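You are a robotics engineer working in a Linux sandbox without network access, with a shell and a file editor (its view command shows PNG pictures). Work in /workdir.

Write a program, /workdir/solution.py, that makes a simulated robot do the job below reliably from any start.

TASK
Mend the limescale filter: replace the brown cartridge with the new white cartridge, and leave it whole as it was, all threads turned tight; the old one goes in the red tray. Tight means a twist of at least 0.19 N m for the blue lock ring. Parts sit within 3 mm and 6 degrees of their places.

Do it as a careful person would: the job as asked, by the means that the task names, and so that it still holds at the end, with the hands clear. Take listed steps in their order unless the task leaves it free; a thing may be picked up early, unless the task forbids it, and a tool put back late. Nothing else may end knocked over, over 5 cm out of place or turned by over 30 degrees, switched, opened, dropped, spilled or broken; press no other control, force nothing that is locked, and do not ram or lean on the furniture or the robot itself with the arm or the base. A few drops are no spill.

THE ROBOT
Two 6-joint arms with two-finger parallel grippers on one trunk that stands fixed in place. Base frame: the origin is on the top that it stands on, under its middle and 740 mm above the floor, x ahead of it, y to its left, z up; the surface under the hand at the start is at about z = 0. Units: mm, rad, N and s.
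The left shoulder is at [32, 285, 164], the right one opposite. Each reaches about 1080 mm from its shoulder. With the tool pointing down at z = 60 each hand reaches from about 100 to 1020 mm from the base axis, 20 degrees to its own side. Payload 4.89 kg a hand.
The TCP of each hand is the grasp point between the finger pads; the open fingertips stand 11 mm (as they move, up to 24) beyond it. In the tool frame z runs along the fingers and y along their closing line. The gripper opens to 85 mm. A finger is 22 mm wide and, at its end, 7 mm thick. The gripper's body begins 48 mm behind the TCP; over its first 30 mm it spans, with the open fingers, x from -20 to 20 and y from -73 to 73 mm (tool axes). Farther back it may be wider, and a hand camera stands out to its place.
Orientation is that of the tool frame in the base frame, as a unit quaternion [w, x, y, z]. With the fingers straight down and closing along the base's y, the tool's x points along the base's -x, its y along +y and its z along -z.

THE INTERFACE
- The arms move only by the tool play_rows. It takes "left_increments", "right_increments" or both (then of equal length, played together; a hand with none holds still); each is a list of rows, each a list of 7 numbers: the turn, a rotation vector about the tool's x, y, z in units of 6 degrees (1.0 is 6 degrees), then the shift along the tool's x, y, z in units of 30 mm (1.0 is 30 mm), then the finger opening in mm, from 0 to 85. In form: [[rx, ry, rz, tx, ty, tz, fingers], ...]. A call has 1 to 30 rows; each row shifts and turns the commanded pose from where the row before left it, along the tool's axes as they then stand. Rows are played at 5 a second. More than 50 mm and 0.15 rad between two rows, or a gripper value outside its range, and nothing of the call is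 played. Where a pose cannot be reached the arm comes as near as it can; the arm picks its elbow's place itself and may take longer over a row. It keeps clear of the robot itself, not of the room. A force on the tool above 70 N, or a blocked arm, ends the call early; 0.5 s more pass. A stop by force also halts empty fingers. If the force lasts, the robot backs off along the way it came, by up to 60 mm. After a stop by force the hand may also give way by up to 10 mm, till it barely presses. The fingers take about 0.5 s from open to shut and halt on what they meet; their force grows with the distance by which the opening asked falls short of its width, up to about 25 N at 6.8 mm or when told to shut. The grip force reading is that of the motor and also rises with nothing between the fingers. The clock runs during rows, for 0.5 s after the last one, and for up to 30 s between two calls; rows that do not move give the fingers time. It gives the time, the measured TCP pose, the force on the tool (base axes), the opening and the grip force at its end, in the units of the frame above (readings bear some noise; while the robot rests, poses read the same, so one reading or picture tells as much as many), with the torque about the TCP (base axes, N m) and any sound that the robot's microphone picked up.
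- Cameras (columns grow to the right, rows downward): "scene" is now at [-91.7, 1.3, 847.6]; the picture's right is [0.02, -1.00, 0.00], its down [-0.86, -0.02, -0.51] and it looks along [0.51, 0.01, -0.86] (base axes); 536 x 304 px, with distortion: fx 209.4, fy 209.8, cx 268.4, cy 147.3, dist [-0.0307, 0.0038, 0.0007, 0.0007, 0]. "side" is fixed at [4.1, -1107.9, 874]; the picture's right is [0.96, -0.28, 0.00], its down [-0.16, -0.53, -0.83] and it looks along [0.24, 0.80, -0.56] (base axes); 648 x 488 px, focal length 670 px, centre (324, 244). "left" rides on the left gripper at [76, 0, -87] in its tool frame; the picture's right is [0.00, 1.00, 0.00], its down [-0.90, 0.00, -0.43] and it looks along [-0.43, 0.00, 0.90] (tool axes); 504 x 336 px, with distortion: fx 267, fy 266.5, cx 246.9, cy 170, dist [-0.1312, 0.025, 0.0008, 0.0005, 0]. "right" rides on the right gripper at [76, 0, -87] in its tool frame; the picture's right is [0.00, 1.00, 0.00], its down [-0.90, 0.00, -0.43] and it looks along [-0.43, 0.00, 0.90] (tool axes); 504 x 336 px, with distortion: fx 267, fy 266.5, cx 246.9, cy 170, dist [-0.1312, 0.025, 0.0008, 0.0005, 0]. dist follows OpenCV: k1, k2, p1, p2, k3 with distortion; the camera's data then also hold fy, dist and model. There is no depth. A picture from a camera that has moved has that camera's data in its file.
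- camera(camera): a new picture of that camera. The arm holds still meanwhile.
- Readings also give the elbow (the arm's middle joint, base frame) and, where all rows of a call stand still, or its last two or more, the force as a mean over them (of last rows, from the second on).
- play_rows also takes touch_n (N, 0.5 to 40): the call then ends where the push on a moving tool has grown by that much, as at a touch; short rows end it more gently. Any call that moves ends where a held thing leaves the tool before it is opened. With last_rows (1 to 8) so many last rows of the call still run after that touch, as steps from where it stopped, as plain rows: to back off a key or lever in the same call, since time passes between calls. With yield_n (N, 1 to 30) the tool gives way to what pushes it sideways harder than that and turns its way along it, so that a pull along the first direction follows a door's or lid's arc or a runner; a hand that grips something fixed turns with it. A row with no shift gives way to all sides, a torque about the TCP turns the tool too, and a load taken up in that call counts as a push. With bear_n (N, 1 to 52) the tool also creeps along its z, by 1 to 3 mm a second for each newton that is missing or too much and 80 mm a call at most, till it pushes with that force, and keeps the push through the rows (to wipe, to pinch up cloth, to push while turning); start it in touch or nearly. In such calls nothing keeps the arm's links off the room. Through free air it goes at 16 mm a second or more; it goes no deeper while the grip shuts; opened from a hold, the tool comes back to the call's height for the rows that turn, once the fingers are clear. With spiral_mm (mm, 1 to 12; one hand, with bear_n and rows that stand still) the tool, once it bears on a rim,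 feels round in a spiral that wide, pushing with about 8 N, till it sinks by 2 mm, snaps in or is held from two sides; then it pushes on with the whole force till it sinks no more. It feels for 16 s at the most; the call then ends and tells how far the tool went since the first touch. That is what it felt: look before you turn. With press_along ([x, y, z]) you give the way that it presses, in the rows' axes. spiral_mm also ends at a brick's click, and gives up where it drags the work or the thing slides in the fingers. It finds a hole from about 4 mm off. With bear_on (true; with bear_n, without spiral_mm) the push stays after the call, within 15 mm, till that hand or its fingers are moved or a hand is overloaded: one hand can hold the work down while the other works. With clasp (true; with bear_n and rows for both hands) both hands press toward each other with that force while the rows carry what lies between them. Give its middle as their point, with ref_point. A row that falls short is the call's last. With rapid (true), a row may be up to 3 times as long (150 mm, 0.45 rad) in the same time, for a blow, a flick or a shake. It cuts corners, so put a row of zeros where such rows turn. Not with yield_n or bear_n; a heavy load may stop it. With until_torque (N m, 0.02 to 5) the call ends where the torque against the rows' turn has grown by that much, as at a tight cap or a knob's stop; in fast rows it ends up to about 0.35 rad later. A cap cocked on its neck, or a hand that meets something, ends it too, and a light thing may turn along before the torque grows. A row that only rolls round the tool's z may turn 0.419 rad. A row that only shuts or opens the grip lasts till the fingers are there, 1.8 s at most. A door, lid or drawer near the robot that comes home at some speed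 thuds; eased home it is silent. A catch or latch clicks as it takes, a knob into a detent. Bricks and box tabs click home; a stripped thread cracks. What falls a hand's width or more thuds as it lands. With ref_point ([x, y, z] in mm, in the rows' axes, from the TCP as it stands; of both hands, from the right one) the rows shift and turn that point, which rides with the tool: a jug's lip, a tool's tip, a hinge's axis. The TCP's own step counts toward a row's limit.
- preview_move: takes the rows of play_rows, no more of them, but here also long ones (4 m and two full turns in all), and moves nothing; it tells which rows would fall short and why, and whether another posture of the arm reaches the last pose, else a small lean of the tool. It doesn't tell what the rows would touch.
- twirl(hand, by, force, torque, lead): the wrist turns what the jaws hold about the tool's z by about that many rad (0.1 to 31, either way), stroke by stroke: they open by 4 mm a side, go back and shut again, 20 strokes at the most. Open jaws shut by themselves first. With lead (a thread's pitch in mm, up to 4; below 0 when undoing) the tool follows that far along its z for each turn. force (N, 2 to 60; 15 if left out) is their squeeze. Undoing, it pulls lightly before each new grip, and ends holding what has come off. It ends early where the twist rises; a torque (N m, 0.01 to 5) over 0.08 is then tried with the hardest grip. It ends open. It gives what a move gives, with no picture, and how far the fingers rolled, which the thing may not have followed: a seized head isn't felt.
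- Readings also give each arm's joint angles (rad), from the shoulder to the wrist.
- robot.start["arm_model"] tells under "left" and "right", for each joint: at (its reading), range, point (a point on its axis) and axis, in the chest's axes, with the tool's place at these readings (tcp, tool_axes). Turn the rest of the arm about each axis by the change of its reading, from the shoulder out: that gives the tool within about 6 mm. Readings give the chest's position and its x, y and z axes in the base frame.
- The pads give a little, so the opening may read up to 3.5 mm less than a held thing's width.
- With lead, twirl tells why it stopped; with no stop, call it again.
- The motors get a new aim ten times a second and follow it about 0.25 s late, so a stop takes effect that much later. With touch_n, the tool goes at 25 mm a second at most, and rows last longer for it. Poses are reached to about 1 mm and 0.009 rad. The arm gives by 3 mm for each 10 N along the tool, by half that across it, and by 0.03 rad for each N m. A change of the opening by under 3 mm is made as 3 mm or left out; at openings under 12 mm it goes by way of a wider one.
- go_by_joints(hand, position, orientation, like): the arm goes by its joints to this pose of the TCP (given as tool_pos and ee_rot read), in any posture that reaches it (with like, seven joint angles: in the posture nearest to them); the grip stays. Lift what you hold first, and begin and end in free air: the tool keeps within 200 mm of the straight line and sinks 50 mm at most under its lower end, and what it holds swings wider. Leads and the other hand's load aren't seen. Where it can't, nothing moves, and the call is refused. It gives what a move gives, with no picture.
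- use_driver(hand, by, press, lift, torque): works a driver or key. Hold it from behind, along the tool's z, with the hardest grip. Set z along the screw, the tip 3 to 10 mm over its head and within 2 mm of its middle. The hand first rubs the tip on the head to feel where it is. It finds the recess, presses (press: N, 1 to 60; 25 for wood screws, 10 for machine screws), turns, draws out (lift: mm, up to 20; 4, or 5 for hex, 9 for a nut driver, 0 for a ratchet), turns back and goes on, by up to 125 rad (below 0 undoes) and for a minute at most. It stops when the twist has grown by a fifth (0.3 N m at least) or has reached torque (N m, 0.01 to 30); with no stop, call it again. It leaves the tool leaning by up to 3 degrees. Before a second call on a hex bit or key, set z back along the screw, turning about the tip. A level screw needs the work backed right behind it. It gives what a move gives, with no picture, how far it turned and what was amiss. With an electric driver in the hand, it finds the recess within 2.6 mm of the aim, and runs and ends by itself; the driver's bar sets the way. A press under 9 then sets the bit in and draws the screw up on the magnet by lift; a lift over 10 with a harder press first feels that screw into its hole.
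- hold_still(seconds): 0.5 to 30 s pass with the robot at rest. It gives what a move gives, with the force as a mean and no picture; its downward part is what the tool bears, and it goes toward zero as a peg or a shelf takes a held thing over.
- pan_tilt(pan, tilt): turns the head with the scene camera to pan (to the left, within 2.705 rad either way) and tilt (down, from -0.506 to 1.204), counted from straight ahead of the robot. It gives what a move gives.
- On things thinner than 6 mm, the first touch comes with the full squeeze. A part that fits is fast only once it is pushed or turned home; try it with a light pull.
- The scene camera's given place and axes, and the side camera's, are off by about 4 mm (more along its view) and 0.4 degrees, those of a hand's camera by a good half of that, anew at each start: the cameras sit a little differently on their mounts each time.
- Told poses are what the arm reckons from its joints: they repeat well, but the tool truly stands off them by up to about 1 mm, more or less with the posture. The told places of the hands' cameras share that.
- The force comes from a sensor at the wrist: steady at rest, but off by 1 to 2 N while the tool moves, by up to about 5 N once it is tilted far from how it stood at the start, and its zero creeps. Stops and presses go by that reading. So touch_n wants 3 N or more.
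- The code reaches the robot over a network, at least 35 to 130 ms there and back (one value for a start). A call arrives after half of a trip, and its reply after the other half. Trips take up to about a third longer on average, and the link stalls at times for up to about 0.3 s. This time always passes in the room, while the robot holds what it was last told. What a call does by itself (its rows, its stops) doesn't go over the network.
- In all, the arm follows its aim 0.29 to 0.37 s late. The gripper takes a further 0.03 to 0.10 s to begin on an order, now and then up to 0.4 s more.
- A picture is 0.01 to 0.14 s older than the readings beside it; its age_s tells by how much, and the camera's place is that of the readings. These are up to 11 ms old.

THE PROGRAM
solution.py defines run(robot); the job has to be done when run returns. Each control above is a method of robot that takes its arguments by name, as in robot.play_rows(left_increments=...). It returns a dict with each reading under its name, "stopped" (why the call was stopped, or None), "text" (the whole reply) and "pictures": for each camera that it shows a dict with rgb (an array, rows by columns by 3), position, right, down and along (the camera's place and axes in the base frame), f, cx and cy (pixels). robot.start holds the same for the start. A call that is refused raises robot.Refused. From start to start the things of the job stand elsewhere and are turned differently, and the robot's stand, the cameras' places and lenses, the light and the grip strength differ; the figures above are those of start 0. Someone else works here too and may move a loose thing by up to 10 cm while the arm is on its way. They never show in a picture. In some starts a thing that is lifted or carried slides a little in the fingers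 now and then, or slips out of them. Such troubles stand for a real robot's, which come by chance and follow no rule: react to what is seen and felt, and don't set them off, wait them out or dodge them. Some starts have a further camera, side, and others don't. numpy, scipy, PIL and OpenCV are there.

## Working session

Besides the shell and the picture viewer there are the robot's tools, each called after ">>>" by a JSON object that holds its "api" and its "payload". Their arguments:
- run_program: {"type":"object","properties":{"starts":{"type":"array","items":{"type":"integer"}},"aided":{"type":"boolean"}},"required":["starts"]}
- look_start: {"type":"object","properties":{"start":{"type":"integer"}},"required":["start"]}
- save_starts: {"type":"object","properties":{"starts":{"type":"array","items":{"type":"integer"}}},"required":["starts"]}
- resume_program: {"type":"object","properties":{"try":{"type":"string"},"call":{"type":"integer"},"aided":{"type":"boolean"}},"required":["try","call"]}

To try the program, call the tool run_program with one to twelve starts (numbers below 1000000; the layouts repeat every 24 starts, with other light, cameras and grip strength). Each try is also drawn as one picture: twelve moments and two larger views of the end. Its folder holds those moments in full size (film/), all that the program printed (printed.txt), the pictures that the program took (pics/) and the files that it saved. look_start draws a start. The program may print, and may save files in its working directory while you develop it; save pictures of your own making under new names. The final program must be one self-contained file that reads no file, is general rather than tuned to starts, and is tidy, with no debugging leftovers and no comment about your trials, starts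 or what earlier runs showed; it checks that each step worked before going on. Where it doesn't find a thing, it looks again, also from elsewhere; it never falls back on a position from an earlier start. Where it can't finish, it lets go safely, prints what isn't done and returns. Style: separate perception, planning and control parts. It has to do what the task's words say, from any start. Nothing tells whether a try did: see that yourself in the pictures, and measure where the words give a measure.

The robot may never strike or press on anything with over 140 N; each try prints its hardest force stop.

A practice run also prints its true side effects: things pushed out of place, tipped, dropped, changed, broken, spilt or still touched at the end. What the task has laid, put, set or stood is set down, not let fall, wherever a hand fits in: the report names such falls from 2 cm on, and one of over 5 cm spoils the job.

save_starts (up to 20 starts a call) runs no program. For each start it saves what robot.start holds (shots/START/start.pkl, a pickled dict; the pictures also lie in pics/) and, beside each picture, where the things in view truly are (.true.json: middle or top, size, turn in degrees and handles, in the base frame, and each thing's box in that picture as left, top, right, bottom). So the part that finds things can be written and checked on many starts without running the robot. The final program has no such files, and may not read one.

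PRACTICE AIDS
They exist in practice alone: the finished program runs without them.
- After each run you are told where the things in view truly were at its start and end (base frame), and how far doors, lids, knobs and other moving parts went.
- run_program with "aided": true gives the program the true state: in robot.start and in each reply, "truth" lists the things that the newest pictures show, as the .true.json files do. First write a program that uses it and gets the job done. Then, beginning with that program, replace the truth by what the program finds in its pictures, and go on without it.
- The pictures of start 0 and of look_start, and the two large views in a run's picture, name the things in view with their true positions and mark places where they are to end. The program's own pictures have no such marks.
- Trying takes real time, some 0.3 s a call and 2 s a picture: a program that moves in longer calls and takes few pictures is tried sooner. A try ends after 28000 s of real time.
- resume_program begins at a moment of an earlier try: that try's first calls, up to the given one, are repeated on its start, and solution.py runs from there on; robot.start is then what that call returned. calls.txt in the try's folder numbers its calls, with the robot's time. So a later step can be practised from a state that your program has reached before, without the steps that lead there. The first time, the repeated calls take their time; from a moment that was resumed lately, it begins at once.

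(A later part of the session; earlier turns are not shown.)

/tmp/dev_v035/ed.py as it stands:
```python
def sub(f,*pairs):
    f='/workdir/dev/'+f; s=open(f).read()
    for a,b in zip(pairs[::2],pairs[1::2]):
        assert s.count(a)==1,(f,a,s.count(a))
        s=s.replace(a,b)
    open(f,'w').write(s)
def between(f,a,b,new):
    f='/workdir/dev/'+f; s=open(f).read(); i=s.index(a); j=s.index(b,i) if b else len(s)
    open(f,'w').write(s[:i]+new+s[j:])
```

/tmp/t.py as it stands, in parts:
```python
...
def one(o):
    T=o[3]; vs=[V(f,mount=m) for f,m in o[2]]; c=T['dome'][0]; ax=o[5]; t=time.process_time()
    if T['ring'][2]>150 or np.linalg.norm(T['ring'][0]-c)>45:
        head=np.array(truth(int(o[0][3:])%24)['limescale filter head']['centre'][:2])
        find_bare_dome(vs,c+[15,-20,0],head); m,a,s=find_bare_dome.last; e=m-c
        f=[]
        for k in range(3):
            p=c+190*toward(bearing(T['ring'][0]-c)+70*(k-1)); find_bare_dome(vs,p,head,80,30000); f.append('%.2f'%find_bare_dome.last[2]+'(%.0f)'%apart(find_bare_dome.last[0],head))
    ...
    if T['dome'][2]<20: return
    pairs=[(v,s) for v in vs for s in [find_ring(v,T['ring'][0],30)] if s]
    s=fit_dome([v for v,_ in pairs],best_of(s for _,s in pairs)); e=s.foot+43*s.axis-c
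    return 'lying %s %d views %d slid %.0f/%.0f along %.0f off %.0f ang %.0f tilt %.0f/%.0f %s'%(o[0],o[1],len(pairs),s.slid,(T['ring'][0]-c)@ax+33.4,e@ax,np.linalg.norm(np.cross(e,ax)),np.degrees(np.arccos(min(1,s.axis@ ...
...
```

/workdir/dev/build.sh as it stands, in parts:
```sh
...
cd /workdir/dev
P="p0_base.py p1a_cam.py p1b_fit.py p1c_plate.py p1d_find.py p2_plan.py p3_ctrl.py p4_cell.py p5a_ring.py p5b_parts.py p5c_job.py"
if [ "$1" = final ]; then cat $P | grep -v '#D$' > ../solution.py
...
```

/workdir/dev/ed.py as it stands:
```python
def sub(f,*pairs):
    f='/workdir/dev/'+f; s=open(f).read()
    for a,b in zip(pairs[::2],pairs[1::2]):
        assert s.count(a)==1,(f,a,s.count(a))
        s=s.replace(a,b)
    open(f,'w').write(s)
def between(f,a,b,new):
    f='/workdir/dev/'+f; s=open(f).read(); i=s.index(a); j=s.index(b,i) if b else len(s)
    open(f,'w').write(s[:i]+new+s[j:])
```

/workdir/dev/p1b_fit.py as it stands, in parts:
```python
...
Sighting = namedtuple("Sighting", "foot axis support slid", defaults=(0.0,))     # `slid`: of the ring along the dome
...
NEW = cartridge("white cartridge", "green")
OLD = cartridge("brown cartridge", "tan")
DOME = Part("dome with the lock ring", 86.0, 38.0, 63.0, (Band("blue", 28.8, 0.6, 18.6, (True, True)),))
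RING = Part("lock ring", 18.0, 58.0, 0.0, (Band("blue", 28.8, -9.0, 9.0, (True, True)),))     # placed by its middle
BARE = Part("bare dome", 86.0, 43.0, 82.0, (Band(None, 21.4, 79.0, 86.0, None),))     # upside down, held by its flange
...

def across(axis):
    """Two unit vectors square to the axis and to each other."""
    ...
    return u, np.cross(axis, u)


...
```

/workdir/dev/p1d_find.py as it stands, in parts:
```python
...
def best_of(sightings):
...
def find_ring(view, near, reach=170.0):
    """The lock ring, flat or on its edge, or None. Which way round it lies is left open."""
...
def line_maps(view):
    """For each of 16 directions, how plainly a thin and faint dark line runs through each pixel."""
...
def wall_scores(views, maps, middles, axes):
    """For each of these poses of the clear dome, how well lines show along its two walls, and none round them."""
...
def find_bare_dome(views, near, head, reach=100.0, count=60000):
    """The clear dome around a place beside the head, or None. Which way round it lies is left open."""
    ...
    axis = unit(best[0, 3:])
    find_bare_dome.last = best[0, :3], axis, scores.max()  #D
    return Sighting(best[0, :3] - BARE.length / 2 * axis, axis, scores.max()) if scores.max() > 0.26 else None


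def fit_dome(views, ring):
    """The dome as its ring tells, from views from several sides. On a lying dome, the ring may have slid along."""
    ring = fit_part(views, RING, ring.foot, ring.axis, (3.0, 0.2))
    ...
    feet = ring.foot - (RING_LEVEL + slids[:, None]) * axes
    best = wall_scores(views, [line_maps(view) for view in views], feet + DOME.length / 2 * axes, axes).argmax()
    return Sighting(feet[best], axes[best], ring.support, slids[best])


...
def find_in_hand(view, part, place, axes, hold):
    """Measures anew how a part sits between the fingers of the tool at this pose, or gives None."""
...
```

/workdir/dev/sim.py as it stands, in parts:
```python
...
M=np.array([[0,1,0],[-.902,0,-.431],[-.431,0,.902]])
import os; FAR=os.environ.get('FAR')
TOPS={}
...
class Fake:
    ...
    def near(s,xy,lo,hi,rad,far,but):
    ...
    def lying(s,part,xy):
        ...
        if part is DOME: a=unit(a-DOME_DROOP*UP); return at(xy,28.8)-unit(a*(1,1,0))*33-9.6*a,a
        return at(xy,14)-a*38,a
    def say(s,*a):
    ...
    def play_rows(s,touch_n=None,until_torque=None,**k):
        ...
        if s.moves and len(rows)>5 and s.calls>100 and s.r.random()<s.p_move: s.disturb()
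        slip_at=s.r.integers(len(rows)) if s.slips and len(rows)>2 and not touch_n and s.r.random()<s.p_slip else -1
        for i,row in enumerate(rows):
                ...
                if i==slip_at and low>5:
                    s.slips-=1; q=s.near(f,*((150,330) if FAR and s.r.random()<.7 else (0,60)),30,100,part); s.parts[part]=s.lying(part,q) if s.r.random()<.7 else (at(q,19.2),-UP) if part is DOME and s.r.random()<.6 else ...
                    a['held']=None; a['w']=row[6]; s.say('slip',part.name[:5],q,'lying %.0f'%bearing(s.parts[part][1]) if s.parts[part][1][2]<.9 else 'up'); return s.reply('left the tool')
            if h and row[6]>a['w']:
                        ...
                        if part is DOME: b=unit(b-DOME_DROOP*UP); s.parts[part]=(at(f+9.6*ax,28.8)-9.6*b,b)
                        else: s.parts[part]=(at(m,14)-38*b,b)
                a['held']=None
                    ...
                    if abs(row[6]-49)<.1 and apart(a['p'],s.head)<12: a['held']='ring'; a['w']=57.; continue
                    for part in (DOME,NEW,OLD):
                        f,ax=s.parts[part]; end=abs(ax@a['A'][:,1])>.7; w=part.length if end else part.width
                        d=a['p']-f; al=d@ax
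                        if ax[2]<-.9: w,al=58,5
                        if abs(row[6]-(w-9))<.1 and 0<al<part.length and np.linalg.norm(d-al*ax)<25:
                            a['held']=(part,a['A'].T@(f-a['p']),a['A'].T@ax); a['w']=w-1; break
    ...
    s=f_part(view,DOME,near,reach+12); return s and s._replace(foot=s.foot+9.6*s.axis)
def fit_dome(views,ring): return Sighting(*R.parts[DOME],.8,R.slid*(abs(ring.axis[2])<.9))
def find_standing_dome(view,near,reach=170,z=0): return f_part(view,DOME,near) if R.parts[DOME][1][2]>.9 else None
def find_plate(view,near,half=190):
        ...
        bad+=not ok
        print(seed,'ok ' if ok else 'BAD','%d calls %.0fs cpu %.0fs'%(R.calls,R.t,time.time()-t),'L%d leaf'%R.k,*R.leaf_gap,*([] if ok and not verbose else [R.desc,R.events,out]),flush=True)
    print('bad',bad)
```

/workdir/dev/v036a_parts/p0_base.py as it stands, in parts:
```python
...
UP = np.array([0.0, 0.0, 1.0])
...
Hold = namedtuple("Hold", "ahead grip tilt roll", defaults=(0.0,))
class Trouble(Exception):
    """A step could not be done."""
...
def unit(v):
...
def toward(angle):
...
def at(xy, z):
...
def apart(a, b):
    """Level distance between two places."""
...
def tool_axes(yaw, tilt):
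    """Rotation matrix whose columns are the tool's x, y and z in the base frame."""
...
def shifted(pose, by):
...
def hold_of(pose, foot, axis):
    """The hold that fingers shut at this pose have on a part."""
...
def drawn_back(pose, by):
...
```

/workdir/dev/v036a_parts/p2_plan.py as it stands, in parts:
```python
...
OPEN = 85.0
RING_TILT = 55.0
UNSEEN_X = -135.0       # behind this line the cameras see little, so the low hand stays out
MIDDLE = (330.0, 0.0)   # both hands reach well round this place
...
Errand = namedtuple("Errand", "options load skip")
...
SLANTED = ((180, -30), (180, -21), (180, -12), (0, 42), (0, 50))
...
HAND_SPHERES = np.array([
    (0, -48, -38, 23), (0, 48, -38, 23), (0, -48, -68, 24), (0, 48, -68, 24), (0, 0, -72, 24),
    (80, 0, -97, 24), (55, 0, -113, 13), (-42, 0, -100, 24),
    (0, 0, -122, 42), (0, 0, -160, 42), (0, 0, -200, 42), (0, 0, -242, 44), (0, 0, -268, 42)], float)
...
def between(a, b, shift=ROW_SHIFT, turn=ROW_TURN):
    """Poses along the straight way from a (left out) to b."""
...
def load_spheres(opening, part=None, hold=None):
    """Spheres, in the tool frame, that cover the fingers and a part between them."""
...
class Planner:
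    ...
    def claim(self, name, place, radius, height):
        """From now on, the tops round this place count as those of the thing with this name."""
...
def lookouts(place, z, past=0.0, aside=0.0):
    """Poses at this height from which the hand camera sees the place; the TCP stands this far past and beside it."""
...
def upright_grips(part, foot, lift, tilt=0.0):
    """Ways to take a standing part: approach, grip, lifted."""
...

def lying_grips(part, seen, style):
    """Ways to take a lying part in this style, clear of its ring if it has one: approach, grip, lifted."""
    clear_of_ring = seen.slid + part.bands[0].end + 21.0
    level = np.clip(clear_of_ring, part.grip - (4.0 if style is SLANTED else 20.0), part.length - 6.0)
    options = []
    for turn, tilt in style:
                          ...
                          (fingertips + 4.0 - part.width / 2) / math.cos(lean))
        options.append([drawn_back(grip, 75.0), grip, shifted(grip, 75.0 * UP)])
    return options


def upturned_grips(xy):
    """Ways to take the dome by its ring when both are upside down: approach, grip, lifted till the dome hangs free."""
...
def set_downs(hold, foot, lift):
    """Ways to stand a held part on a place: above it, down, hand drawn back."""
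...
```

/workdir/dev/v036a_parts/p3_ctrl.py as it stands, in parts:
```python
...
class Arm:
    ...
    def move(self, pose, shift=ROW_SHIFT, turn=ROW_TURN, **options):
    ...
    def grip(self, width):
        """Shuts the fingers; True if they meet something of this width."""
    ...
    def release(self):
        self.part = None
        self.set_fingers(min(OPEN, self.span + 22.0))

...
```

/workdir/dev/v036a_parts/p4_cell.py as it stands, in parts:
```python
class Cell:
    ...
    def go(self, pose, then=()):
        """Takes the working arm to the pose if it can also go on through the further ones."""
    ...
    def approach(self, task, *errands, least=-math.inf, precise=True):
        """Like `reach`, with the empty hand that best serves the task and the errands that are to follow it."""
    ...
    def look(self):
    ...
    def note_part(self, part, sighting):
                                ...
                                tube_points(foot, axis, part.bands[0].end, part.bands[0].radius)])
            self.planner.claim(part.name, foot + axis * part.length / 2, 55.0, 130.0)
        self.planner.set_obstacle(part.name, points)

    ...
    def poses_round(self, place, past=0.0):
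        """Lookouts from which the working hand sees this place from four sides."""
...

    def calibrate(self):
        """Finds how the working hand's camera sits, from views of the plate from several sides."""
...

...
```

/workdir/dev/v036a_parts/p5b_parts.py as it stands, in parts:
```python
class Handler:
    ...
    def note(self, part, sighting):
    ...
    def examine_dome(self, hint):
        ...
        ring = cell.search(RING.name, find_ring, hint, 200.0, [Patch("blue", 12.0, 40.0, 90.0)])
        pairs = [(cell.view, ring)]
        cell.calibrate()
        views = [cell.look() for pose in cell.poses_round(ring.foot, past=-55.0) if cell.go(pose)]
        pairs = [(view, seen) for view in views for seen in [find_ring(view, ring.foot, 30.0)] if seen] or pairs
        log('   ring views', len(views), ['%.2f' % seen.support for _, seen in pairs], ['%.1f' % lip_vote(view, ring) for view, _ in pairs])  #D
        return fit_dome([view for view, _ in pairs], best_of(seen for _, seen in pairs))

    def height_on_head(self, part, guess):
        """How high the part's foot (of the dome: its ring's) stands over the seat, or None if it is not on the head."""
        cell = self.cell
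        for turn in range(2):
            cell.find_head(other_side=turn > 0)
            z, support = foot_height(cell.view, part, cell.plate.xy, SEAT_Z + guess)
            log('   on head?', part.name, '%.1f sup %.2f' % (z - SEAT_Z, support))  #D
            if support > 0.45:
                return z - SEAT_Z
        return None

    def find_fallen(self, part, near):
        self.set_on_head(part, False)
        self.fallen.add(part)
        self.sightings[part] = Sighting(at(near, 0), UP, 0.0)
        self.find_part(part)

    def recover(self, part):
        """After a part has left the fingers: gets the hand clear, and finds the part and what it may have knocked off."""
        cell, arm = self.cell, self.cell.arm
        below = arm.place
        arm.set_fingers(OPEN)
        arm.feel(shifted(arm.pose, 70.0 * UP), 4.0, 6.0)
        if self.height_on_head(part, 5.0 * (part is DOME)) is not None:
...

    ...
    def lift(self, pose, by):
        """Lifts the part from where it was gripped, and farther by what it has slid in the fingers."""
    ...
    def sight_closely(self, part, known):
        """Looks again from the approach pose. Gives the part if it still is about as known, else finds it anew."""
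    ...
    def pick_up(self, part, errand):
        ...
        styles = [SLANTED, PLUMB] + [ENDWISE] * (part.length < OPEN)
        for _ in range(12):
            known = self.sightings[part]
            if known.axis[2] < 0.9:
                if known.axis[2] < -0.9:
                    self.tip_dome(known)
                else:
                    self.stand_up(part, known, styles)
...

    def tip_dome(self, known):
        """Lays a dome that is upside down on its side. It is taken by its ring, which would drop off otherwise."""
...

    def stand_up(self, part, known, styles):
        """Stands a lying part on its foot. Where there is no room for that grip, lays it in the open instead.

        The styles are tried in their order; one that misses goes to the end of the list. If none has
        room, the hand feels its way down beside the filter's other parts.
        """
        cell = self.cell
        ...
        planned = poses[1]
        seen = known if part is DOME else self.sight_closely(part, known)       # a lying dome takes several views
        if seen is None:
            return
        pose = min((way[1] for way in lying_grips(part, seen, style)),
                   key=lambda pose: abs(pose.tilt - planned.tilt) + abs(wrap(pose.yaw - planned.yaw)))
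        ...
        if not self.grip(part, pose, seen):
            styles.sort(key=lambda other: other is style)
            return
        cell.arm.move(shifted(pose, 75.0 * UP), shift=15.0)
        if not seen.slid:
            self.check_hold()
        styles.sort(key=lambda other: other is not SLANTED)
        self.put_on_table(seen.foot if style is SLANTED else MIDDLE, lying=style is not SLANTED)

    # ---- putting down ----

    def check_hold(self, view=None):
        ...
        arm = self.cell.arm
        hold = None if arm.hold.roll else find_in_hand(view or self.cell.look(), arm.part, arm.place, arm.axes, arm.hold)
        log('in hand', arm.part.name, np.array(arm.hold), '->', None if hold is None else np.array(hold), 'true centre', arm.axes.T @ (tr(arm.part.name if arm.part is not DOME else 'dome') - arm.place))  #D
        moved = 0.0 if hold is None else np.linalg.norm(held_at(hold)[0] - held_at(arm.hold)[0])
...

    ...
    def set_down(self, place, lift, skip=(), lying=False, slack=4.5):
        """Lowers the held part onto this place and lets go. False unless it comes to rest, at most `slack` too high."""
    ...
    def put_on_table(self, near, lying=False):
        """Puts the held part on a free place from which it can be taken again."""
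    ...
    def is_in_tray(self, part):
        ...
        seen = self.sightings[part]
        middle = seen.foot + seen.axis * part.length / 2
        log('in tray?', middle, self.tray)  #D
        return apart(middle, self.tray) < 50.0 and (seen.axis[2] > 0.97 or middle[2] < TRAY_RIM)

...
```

```bash
cd /workdir/dev && python3 - <<'E'
from ed import *
sub('p1d_find.py','if scores.max() > 0.26 else None','if scores.max() > 0.2 else None',
'''    """The dome as its ring tells, from views from several sides. On a lying dome, the ring may have slid along."""''',
'''    """The dome as its ring tells, from views from several sides. A ring on its edge may have slid along; None if it is empty."""''',
'''    best = wall_scores(views, [line_maps(view) for view in views], feet + DOME.length / 2 * axes, axes).argmax()
    return Sighting(feet[best], axes[best], ring.support, slids[best])
''','''    scores = wall_scores(views, [line_maps(view) for view in views], feet + DOME.length / 2 * axes, axes)
    best = scores.argmax()
    fit_dome.score = scores[best]  #D
    return Sighting(feet[best], axes[best], ring.support, slids[best]) if scores[best] > 0.1 else None
''')
sub('p1b_fit.py','''def across(axis):''','''def middle_of(part, seen):
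    return seen.foot + part.length / 2 * seen.axis


def end_for_end(part, seen):
    return seen._replace(foot=seen.foot + part.length * seen.axis, axis=-seen.axis)


def across(axis):''')
sub('p2_plan.py','''    clear_of_ring = seen.slid + part.bands[0].end + 21.0
    level = np.clip(clear_of_ring, part.grip - (4.0 if style is SLANTED else 20.0), part.length - 6.0)
''','''    level = np.clip(seen.slid + part.bands[0].end + 21.0, part.grip - (4.0 if style is SLANTED else 20.0), part.length - 6.0)
    if seen.slid > FAR_SLID:
        level = max(23.0, seen.slid - 36.0)
''','''UNSEEN_X =''','''FAR_SLID = 47.0         # a ring that has slid this far leaves no room for the fingers at the dome's top
UNSEEN_X =''')
sub('p3_ctrl.py','min(OPEN, self.span + 22.0)','min(OPEN, 1.8 * self.span)')
sub('p4_cell.py','''    def calibrate(self):''','''    def views_round(self, place):
        """Pictures of a place from several sides, taken by the better placed hand."""
        if self.approach(Errand(lookouts(place, 170.0, -55.0), load_spheres(OPEN), ())) is None:
            return []
        return [self.look() for pose in self.poses_round(place, -55.0) if self.go(pose)]

    def calibrate(self):''','self.planner.claim(part.name, foot + axis * part.length / 2, 55.0, 130.0)','self.planner.claim(part.name, middle_of(part, sighting), 55.0, 130.0)')
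between('p5b_parts.py','        pairs = [(cell.view, ring)]','    def height_on_head','''        pairs = [(cell.view, ring)]
        pairs = [(view, seen) for view in cell.views_round(ring.foot) for seen in [find_ring(view, ring.foot, 30.0)] if seen] or pairs
        dome = fit_dome([view for view, _ in pairs], best_of(seen for _, seen in pairs))
        log('   ring views', len(pairs), ['%.2f' % seen.support for _, seen in pairs], 'walls %.2f' % getattr(fit_dome, 'score', 0))  #D
        if dome is None:
            raise Trouble("the lock ring has rolled off the dome")
        return dome

    def find_bare(self, ring):
        """Finds the clear dome, in the upturned ring at this place or round it. Its closed end likely points to the ring."""
        cell, known = self.cell, self.sightings.get(BARE)

        def look_round(place, reach):
            views = cell.views_round(place)
            seen = find_bare_dome(views, place, cell.plate.xy, reach) if len(views) > 2 else None
            log('   bare?', place, len(views), getattr(find_bare_dome, 'last', 0), 'true', tr('dome'))  #D
            return seen

        places = [ring + r * toward(a) for r, step in ((0, 360), (160, 60), (310, 30)) for a in range(0, 360, step)]
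        for place in ([middle_of(BARE, known)] if known else []) + places:
            seen = look_round(place, 100.0)
            if seen and apart(middle_of(BARE, seen), place) > 45.0:
                seen = look_round(middle_of(BARE, seen), 40.0)
            if seen:
                from_ring = UP if abs(seen.axis[2]) > 0.8 else middle_of(BARE, seen) - ring
                self.note(BARE, seen if seen.axis @ from_ring > 0 else end_for_end(BARE, seen))
                return self.sightings[BARE]
        raise Trouble("the dome has left its ring and was not found")

''')
sub('p5b_parts.py','''        below = arm.place
''','''        part, below = DOME if part is BARE else part, arm.place
''','''        for _ in range(12):
            known = self.sightings[part]''','''        for _ in range(14):
            known = self.sightings[part]''','''                    self.tip_dome(known)
''','''                    self.right_dome(known, styles)
''','''        middle = seen.foot + seen.axis * part.length / 2
''','''        middle = middle_of(part, seen)
''','''        hold = None if arm.hold.roll else find_in_hand(view or self.cell.look(), arm.part, arm.place, arm.axes, arm.hold)
''','''        if arm.hold.roll or arm.part is BARE:
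            return 0.0
        hold = find_in_hand(view or self.cell.look(), arm.part, arm.place, arm.axes, arm.hold)
''','''        seen = known if part is DOME else self.sight_closely(part, known)       # a lying dome takes several views
        if seen is None:
            return
''','''        seen = known if part in (DOME, BARE) else self.sight_closely(part, known)       # glass takes several views
        if seen is None:
            return False
''','''            styles.sort(key=lambda other: other is style)
            return
        cell.arm.move(shifted(pose, 75.0 * UP), shift=15.0)
''','''            styles.sort(key=lambda other: other is style)
            return False
        if seen.slid > FAR_SLID:                                                        # tips the ring toward the flange
            pose = pose._replace(tilt=0.0)
            cell.arm.move(shifted(pose, 25.0 * UP))
        cell.arm.move(shifted(pose, 75.0 * UP), shift=15.0)
''','''        self.put_on_table(seen.foot if style is SLANTED else MIDDLE, lying=style is not SLANTED)
''','''        self.put_on_table(seen.foot if style is SLANTED else MIDDLE, lying=style is not SLANTED)
        return True
''','''        The styles are tried in their order; one that misses goes to the end of the list. If none has
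        room, the hand feels its way down beside the filter's other parts.
''','''        The styles are tried in their order; one that misses gives False and goes to the end of the list.
        If none has room, the hand feels its way down beside the filter's other parts.
''')
between('p5b_parts.py','    def tip_dome(','    def stand_up(','''    def right_dome(self, known, styles):
        """One step with a ring that lies upside down: the dome is stood on its closed end, put in the ring, or tipped with it."""
        bare = self.find_bare(known.foot)
        if bare.axis[2] < 0.96:
            if not self.stand_up(BARE, bare, list(styles)):
                self.stand_up(BARE, end_for_end(BARE, bare), styles)
        elif apart(middle_of(BARE, bare), known.foot) > 10.0:
            self.put_in_ring(Sighting(at(middle_of(BARE, bare), 0), UP, bare.support), at(known.foot, 0))
        else:
            self.note(BARE, None)
            self.tip_dome(known)

    def put_in_ring(self, bare, ring):
        """Stands the bare dome in the upturned ring at this place."""
        cell = self.cell
        hold = Hold(0.0, BARE.grip, 0.0)
        taking = Errand(upright_grips(BARE, bare.foot, 50.0), load_spheres(BARE.width + 26.0), (BARE.name,))
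        putting = Errand(set_downs(hold, ring, 50.0), load_spheres(BARE.width, BARE, hold), (DOME.name, "low clutter"))
        poses = cell.approach(taking, putting)
        if poses is None:
            raise Trouble("no hand gets the dome back into its ring")
        if self.grip(BARE, poses[1], bare):
            self.lift(poses[1], 50.0)
            if not self.set_down(ring, 50.0, putting.skip, slack=14.0):
                self.put_on_table(ring)

    def tip_dome(self, known):
        """Lays a dome that is upside down on its side. It is taken by its ring, which would drop off otherwise."""
        cell = self.cell
        poses = cell.approach(Errand(upturned_grips(known.foot), load_spheres(RING.width + 18.0), (DOME.name, "low clutter")))
        if poses is None:
            raise Trouble(f"no hand gets at the upturned {DOME.name}")
        if self.grip(DOME, poses[1], known, RING.width):
            cell.arm.move(poses[2], shift=8.0)
            self.put_on_table(MIDDLE, lying=True)

''')
s=open('t_b5.py').read()
s=s.replace("if T['ring'][2]>150 or np.linalg.norm(T['ring'][0]-c)>45:","if T['ring'][2]>150: return\n    if 0:").replace("; e=s.foot+43*s.axis-c","; return '%.2f %s %d sep %.0f'%(fit_dome.score,o[0],o[1],apart(c,T['ring'][0]))")
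open('/tmp/t.py','w').write(s)
E
OMP_NUM_THREADS=1 python3 /tmp/t.py | tr '\n' ';'; cat dr.sh; cat sm.sh
```

```text
0.04 037127 428 sep 123;0.04 037143 706 sep 167;0.06 037132 592 sep 58;0.07 037121 906 sep 155;0.22 037120 418 sep 19;0.23 037143 371 sep 17;0.24 037122 457 sep 19;0.25 037132 405 sep 7;0.26 037125 614 sep 25;0.30 037128 410 sep 30;0.31 037122 508 sep 28;0.31 037124 444 sep 29;0.31 037131 538 sep 29;0.33 037124 533 sep 20;0.34 037121 388 sep 29;0.34 037121 441 sep 32;0.34 037121 522 sep 22;0.35 037121 666 sep 32;0.36 037130 502 sep 30;0.40 037122 600 sep 37;#!/bin/bash
for d in /workdir/runs/$1_start${2:-*}; do echo "## $(basename $d)"; [ -f $d/log.txt ] && awk '/INJECT/{f=1} f' $d/log.txt | grep -E "${P:-OUTCOME|TROUBLE|missed}" | sed 's/np.float64//g; s/dome with the lock ring/dome/; s/ cartridge//; s/\.0,/,/g; s/\.0\]/]/g; s/  */ /g' | cut -c1-${W:-130} | awk '/missed/{m++; if(m>2) next} /OUTCOME|gripped/{m=0} m>2&&!/TROUBLE/{next} 1'; done
#!/bin/bash
# sm.sh lo hi p_slip : two halves in parallel, short report
export OMP_NUM_THREADS=1; cd /workdir/dev; m=$(( ($1+$2)/2 ))
f() { timeout 560 python3 sim.py $1 $2 $3 0.002 | grep -v " ok " | sed -E "s/'Note: [^']*', //g; s/ [0-9]+ calls.* L([0-9]+) head/ L\1 head/; s/Not done.*//; s/dome with the lock ring/dome/g; s/ new \[[^]]*\] [a-z0-9 -]*//; s/  */ /g" | cut -c1-260; }
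f $1 $m $3 > /tmp/s1 & f $m $2 $3 > /tmp/s2; wait; cat /tmp/s1 /tmp/s2
```

```bash
cd /workdir/dev && python3 - <<'E'
from ed import *
sub('sim.py',"import os; FAR=","DOME_DROOP=.15\nimport os; FAR=",
"s.slid=s.r.uniform(0,36)\n","""s.slid=s.r.uniform(0,70)
                    if part is DOME and s.parts[part][1][2]<-.9 and s.r.random()<.8:
                        if s.r.random()<.6: b=unit(toward(s.r.uniform(0,360))+s.r.choice([.2,.5,2])*UP); s.parts[BARE]=(at(q,8+18*(1-b[2])),b)
                        else: b=toward(s.r.uniform(0,360)); s.parts[BARE]=(at(s.near(q,90,250,40,110,None),20.5)-43*b,b)
""","        return at(xy,14)-a*38,a","        return at(xy,part.width/2)-a*part.length/2,a",
"else: s.parts[part]=(at(m,14)-38*b,b)","else: s.parts[part]=(at(m,part.width/2)-part.length/2*b,b)\n                    if part is BARE and apart(f,s.parts[DOME][0])<8: del s.parts[BARE]; s.say('in ring')",
"for part in (DOME,NEW,OLD):","for part in list(s.parts):",
"if ax[2]<-.9: w,al=58,5","if ax[2]<-.9: w,al=58,5\n                        if part is BARE: al=min(al,85) if al>60 else -1",
"def find_standing_dome(","""def find_bare_dome(views,near,head,reach):
    f,a=R.parts.get(BARE,(at(R.parts[DOME][0],0),UP)); s=Sighting(f,a,.4)
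    return (s if R.r.random()<.5 else end_for_end(BARE,s)) if np.abs(f+43*a-near)[:2].max()<reach else None
def find_standing_dome(""","return Sighting(*R.parts[DOME],.8,R.slid*(abs(ring.axis[2])<.9))","return Sighting(*R.parts[DOME],.8,R.slid*(abs(ring.axis[2])<.9))",
"'L%d leaf'%R.k,","'L%d leaf'%R.k,'in ring' in R.events,")
sub('sim.py',"s.slips and len(rows)>2 and","s.slips and (not os.environ.get('ONLY') or a['held'] and a['held'][0] is DOME) and len(rows)>2 and")
E
ONLY=1 ./sm.sh 0 50 0.4
```

```text
0 BAD L19 head [429. 16.] 83 tray [ 227. -183.]['slip dome [550. 22.] lying 29', 'slip dome [526. 43.] lying -180'] ['Stopped: there is no free place for the bare dome. 
6 BAD L5 head [331. 32.] -61 tray [ 210. -158.]['slip dome [387. -52.] up', 'slip dome [397. -79.] lying -79'] ['Stopped: no hand gets at the lying dome. 
8 BAD L15 head [456. -54.] 104 tray [ 374. -246.]['slip dome [ 392. -131.] lying -180', 'in ring'] ['Stopped: no hand gets at the upturned dome. 
9 BAD L22 head [382. 42.] 150 tray [ 205. -237.]['slip dome [473. -5.] up', 'slip dome [295. 92.] lying -77'] ['While clearing up: there is no free place for the dome.', 'Stopped: there is no free place for the dome. 
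16 BAD L10 head [ 261. -107.] -55 tray [ 324. -316.]['slip dome [425. -51.] up', 'slip dome [ 301. -205.] lying -180'] ['Stopped: no hand gets at the upturned dome. 
bad 5
33 BAD L21 head [199. 11.] -51 tray [ 315. -130.]['slip dome [351. 45.] lying -49', 'slip dome [394. 108.] lying -38'] ['While clearing up: there is no free place for the dome.', 'Stopped: there is no free place for the dome. 
34 BAD L1 head [330. -61.] 80 tray [ 203. -206.]['slip dome [430. -73.] lying -180', 'in ring', 'slip dome [478. -76.] lying -137'] ['Stopped: no hand gets at the lying dome. 
38 BAD L20 head [332. 94.] -166 tray [ 244. -162.]['slip dome [377. -28.] lying -96', 'slip dome [425. 19.] lying -180'] ['Stopped: no hand gets at the lying bare dome. 
40 BAD L10 head [433. -16.] -58 tray [ 320. -181.]['slip dome [546. 65.] lying -75'] ['While clearing up: there is no free place for the dome.', 'Stopped: there is no free place for the dome. 
47 BAD L2 head [374. -18.] -143 tray [ 240. -157.]['slip dome [273. -10.] lying -180', 'in ring', 'slip dome [249. 26.] lying -34', 'moved tray [ 114. -143.]'] ['Stopped: the dome could not be picked up. 
48 BAD L2 head [319. -7.] 70 tray [ 221. -304.]['slip dome [254. 75.] lying -180'] ['Stopped: no hand gets at the lying bare dome. 
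bad 6
```

```bash
cd /workdir/dev && python3 - <<'E'
from ed import *
sub('p2_plan.py','''def lying_grips(part, seen, style):''','''def clears_table(hold):
    """Whether the hand stays over the table when it stands a part with this hold on it."""
    return np.min(hold.grip + HAND_SPHERES[:, :3] @ tool_axes(0.0, hold.tilt)[2] - HAND_SPHERES[:, 3]) > 0.0


def lying_grips(part, seen, style):''','''        options.append([drawn_back(grip, 75.0), grip, shifted(grip, 75.0 * UP)])
''','''        if style is not SLANTED or clears_table(hold_of(grip, seen.foot, seen.axis)):
            options.append([drawn_back(grip, 75.0), grip, shifted(grip, 75.0 * UP)])
''')
sub('p5b_parts.py','''        self.put_on_table(seen.foot if style is SLANTED else MIDDLE, lying=style is not SLANTED)
''','''        stands = style is SLANTED or abs(cell.arm.hold.tilt) < 50.0
        self.put_on_table(seen.foot if stands else MIDDLE, lying=not stands)
''')
E
ONLY=1 ./sm.sh 0 50 0.4 | cut -c1-20,100-; ./build.sh x6.py; python3 lint.py | tail
```

```text
6 BAD L5 head [331. lying -79'] ['Stopped: no hand gets at the lying dome. 
8 BAD L15 head [456.['Stopped: no hand gets at the upturned dome. 
9 BAD L22 head [382.ying -77'] ['Stopped: the dome could not be picked up. 
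16 BAD L10 head [ 26-205.] lying -180'] ['Stopped: no hand gets at the upturned dome. 
bad 4
34 BAD L1 head [330.ip dome [478. -76.] lying -137'] ['Stopped: no hand gets at the lying dome. 
38 BAD L20 head [33225. 19.] lying -180'] ['Stopped: no hand gets at the lying bare dome. 
47 BAD L2 head [374.slip dome [249. 26.] lying -34', 'moved tray [ 114. -143.]'] ['Stopped: the dome could not be picked up. 
48 BAD L2 head [319.nd gets at the lying bare dome. 
bad 4
2306 ../solution.py
undefined set()
unused ['__getattr__']
attrs {'append'}
long [1623, 2247, 2253, 2300]
```

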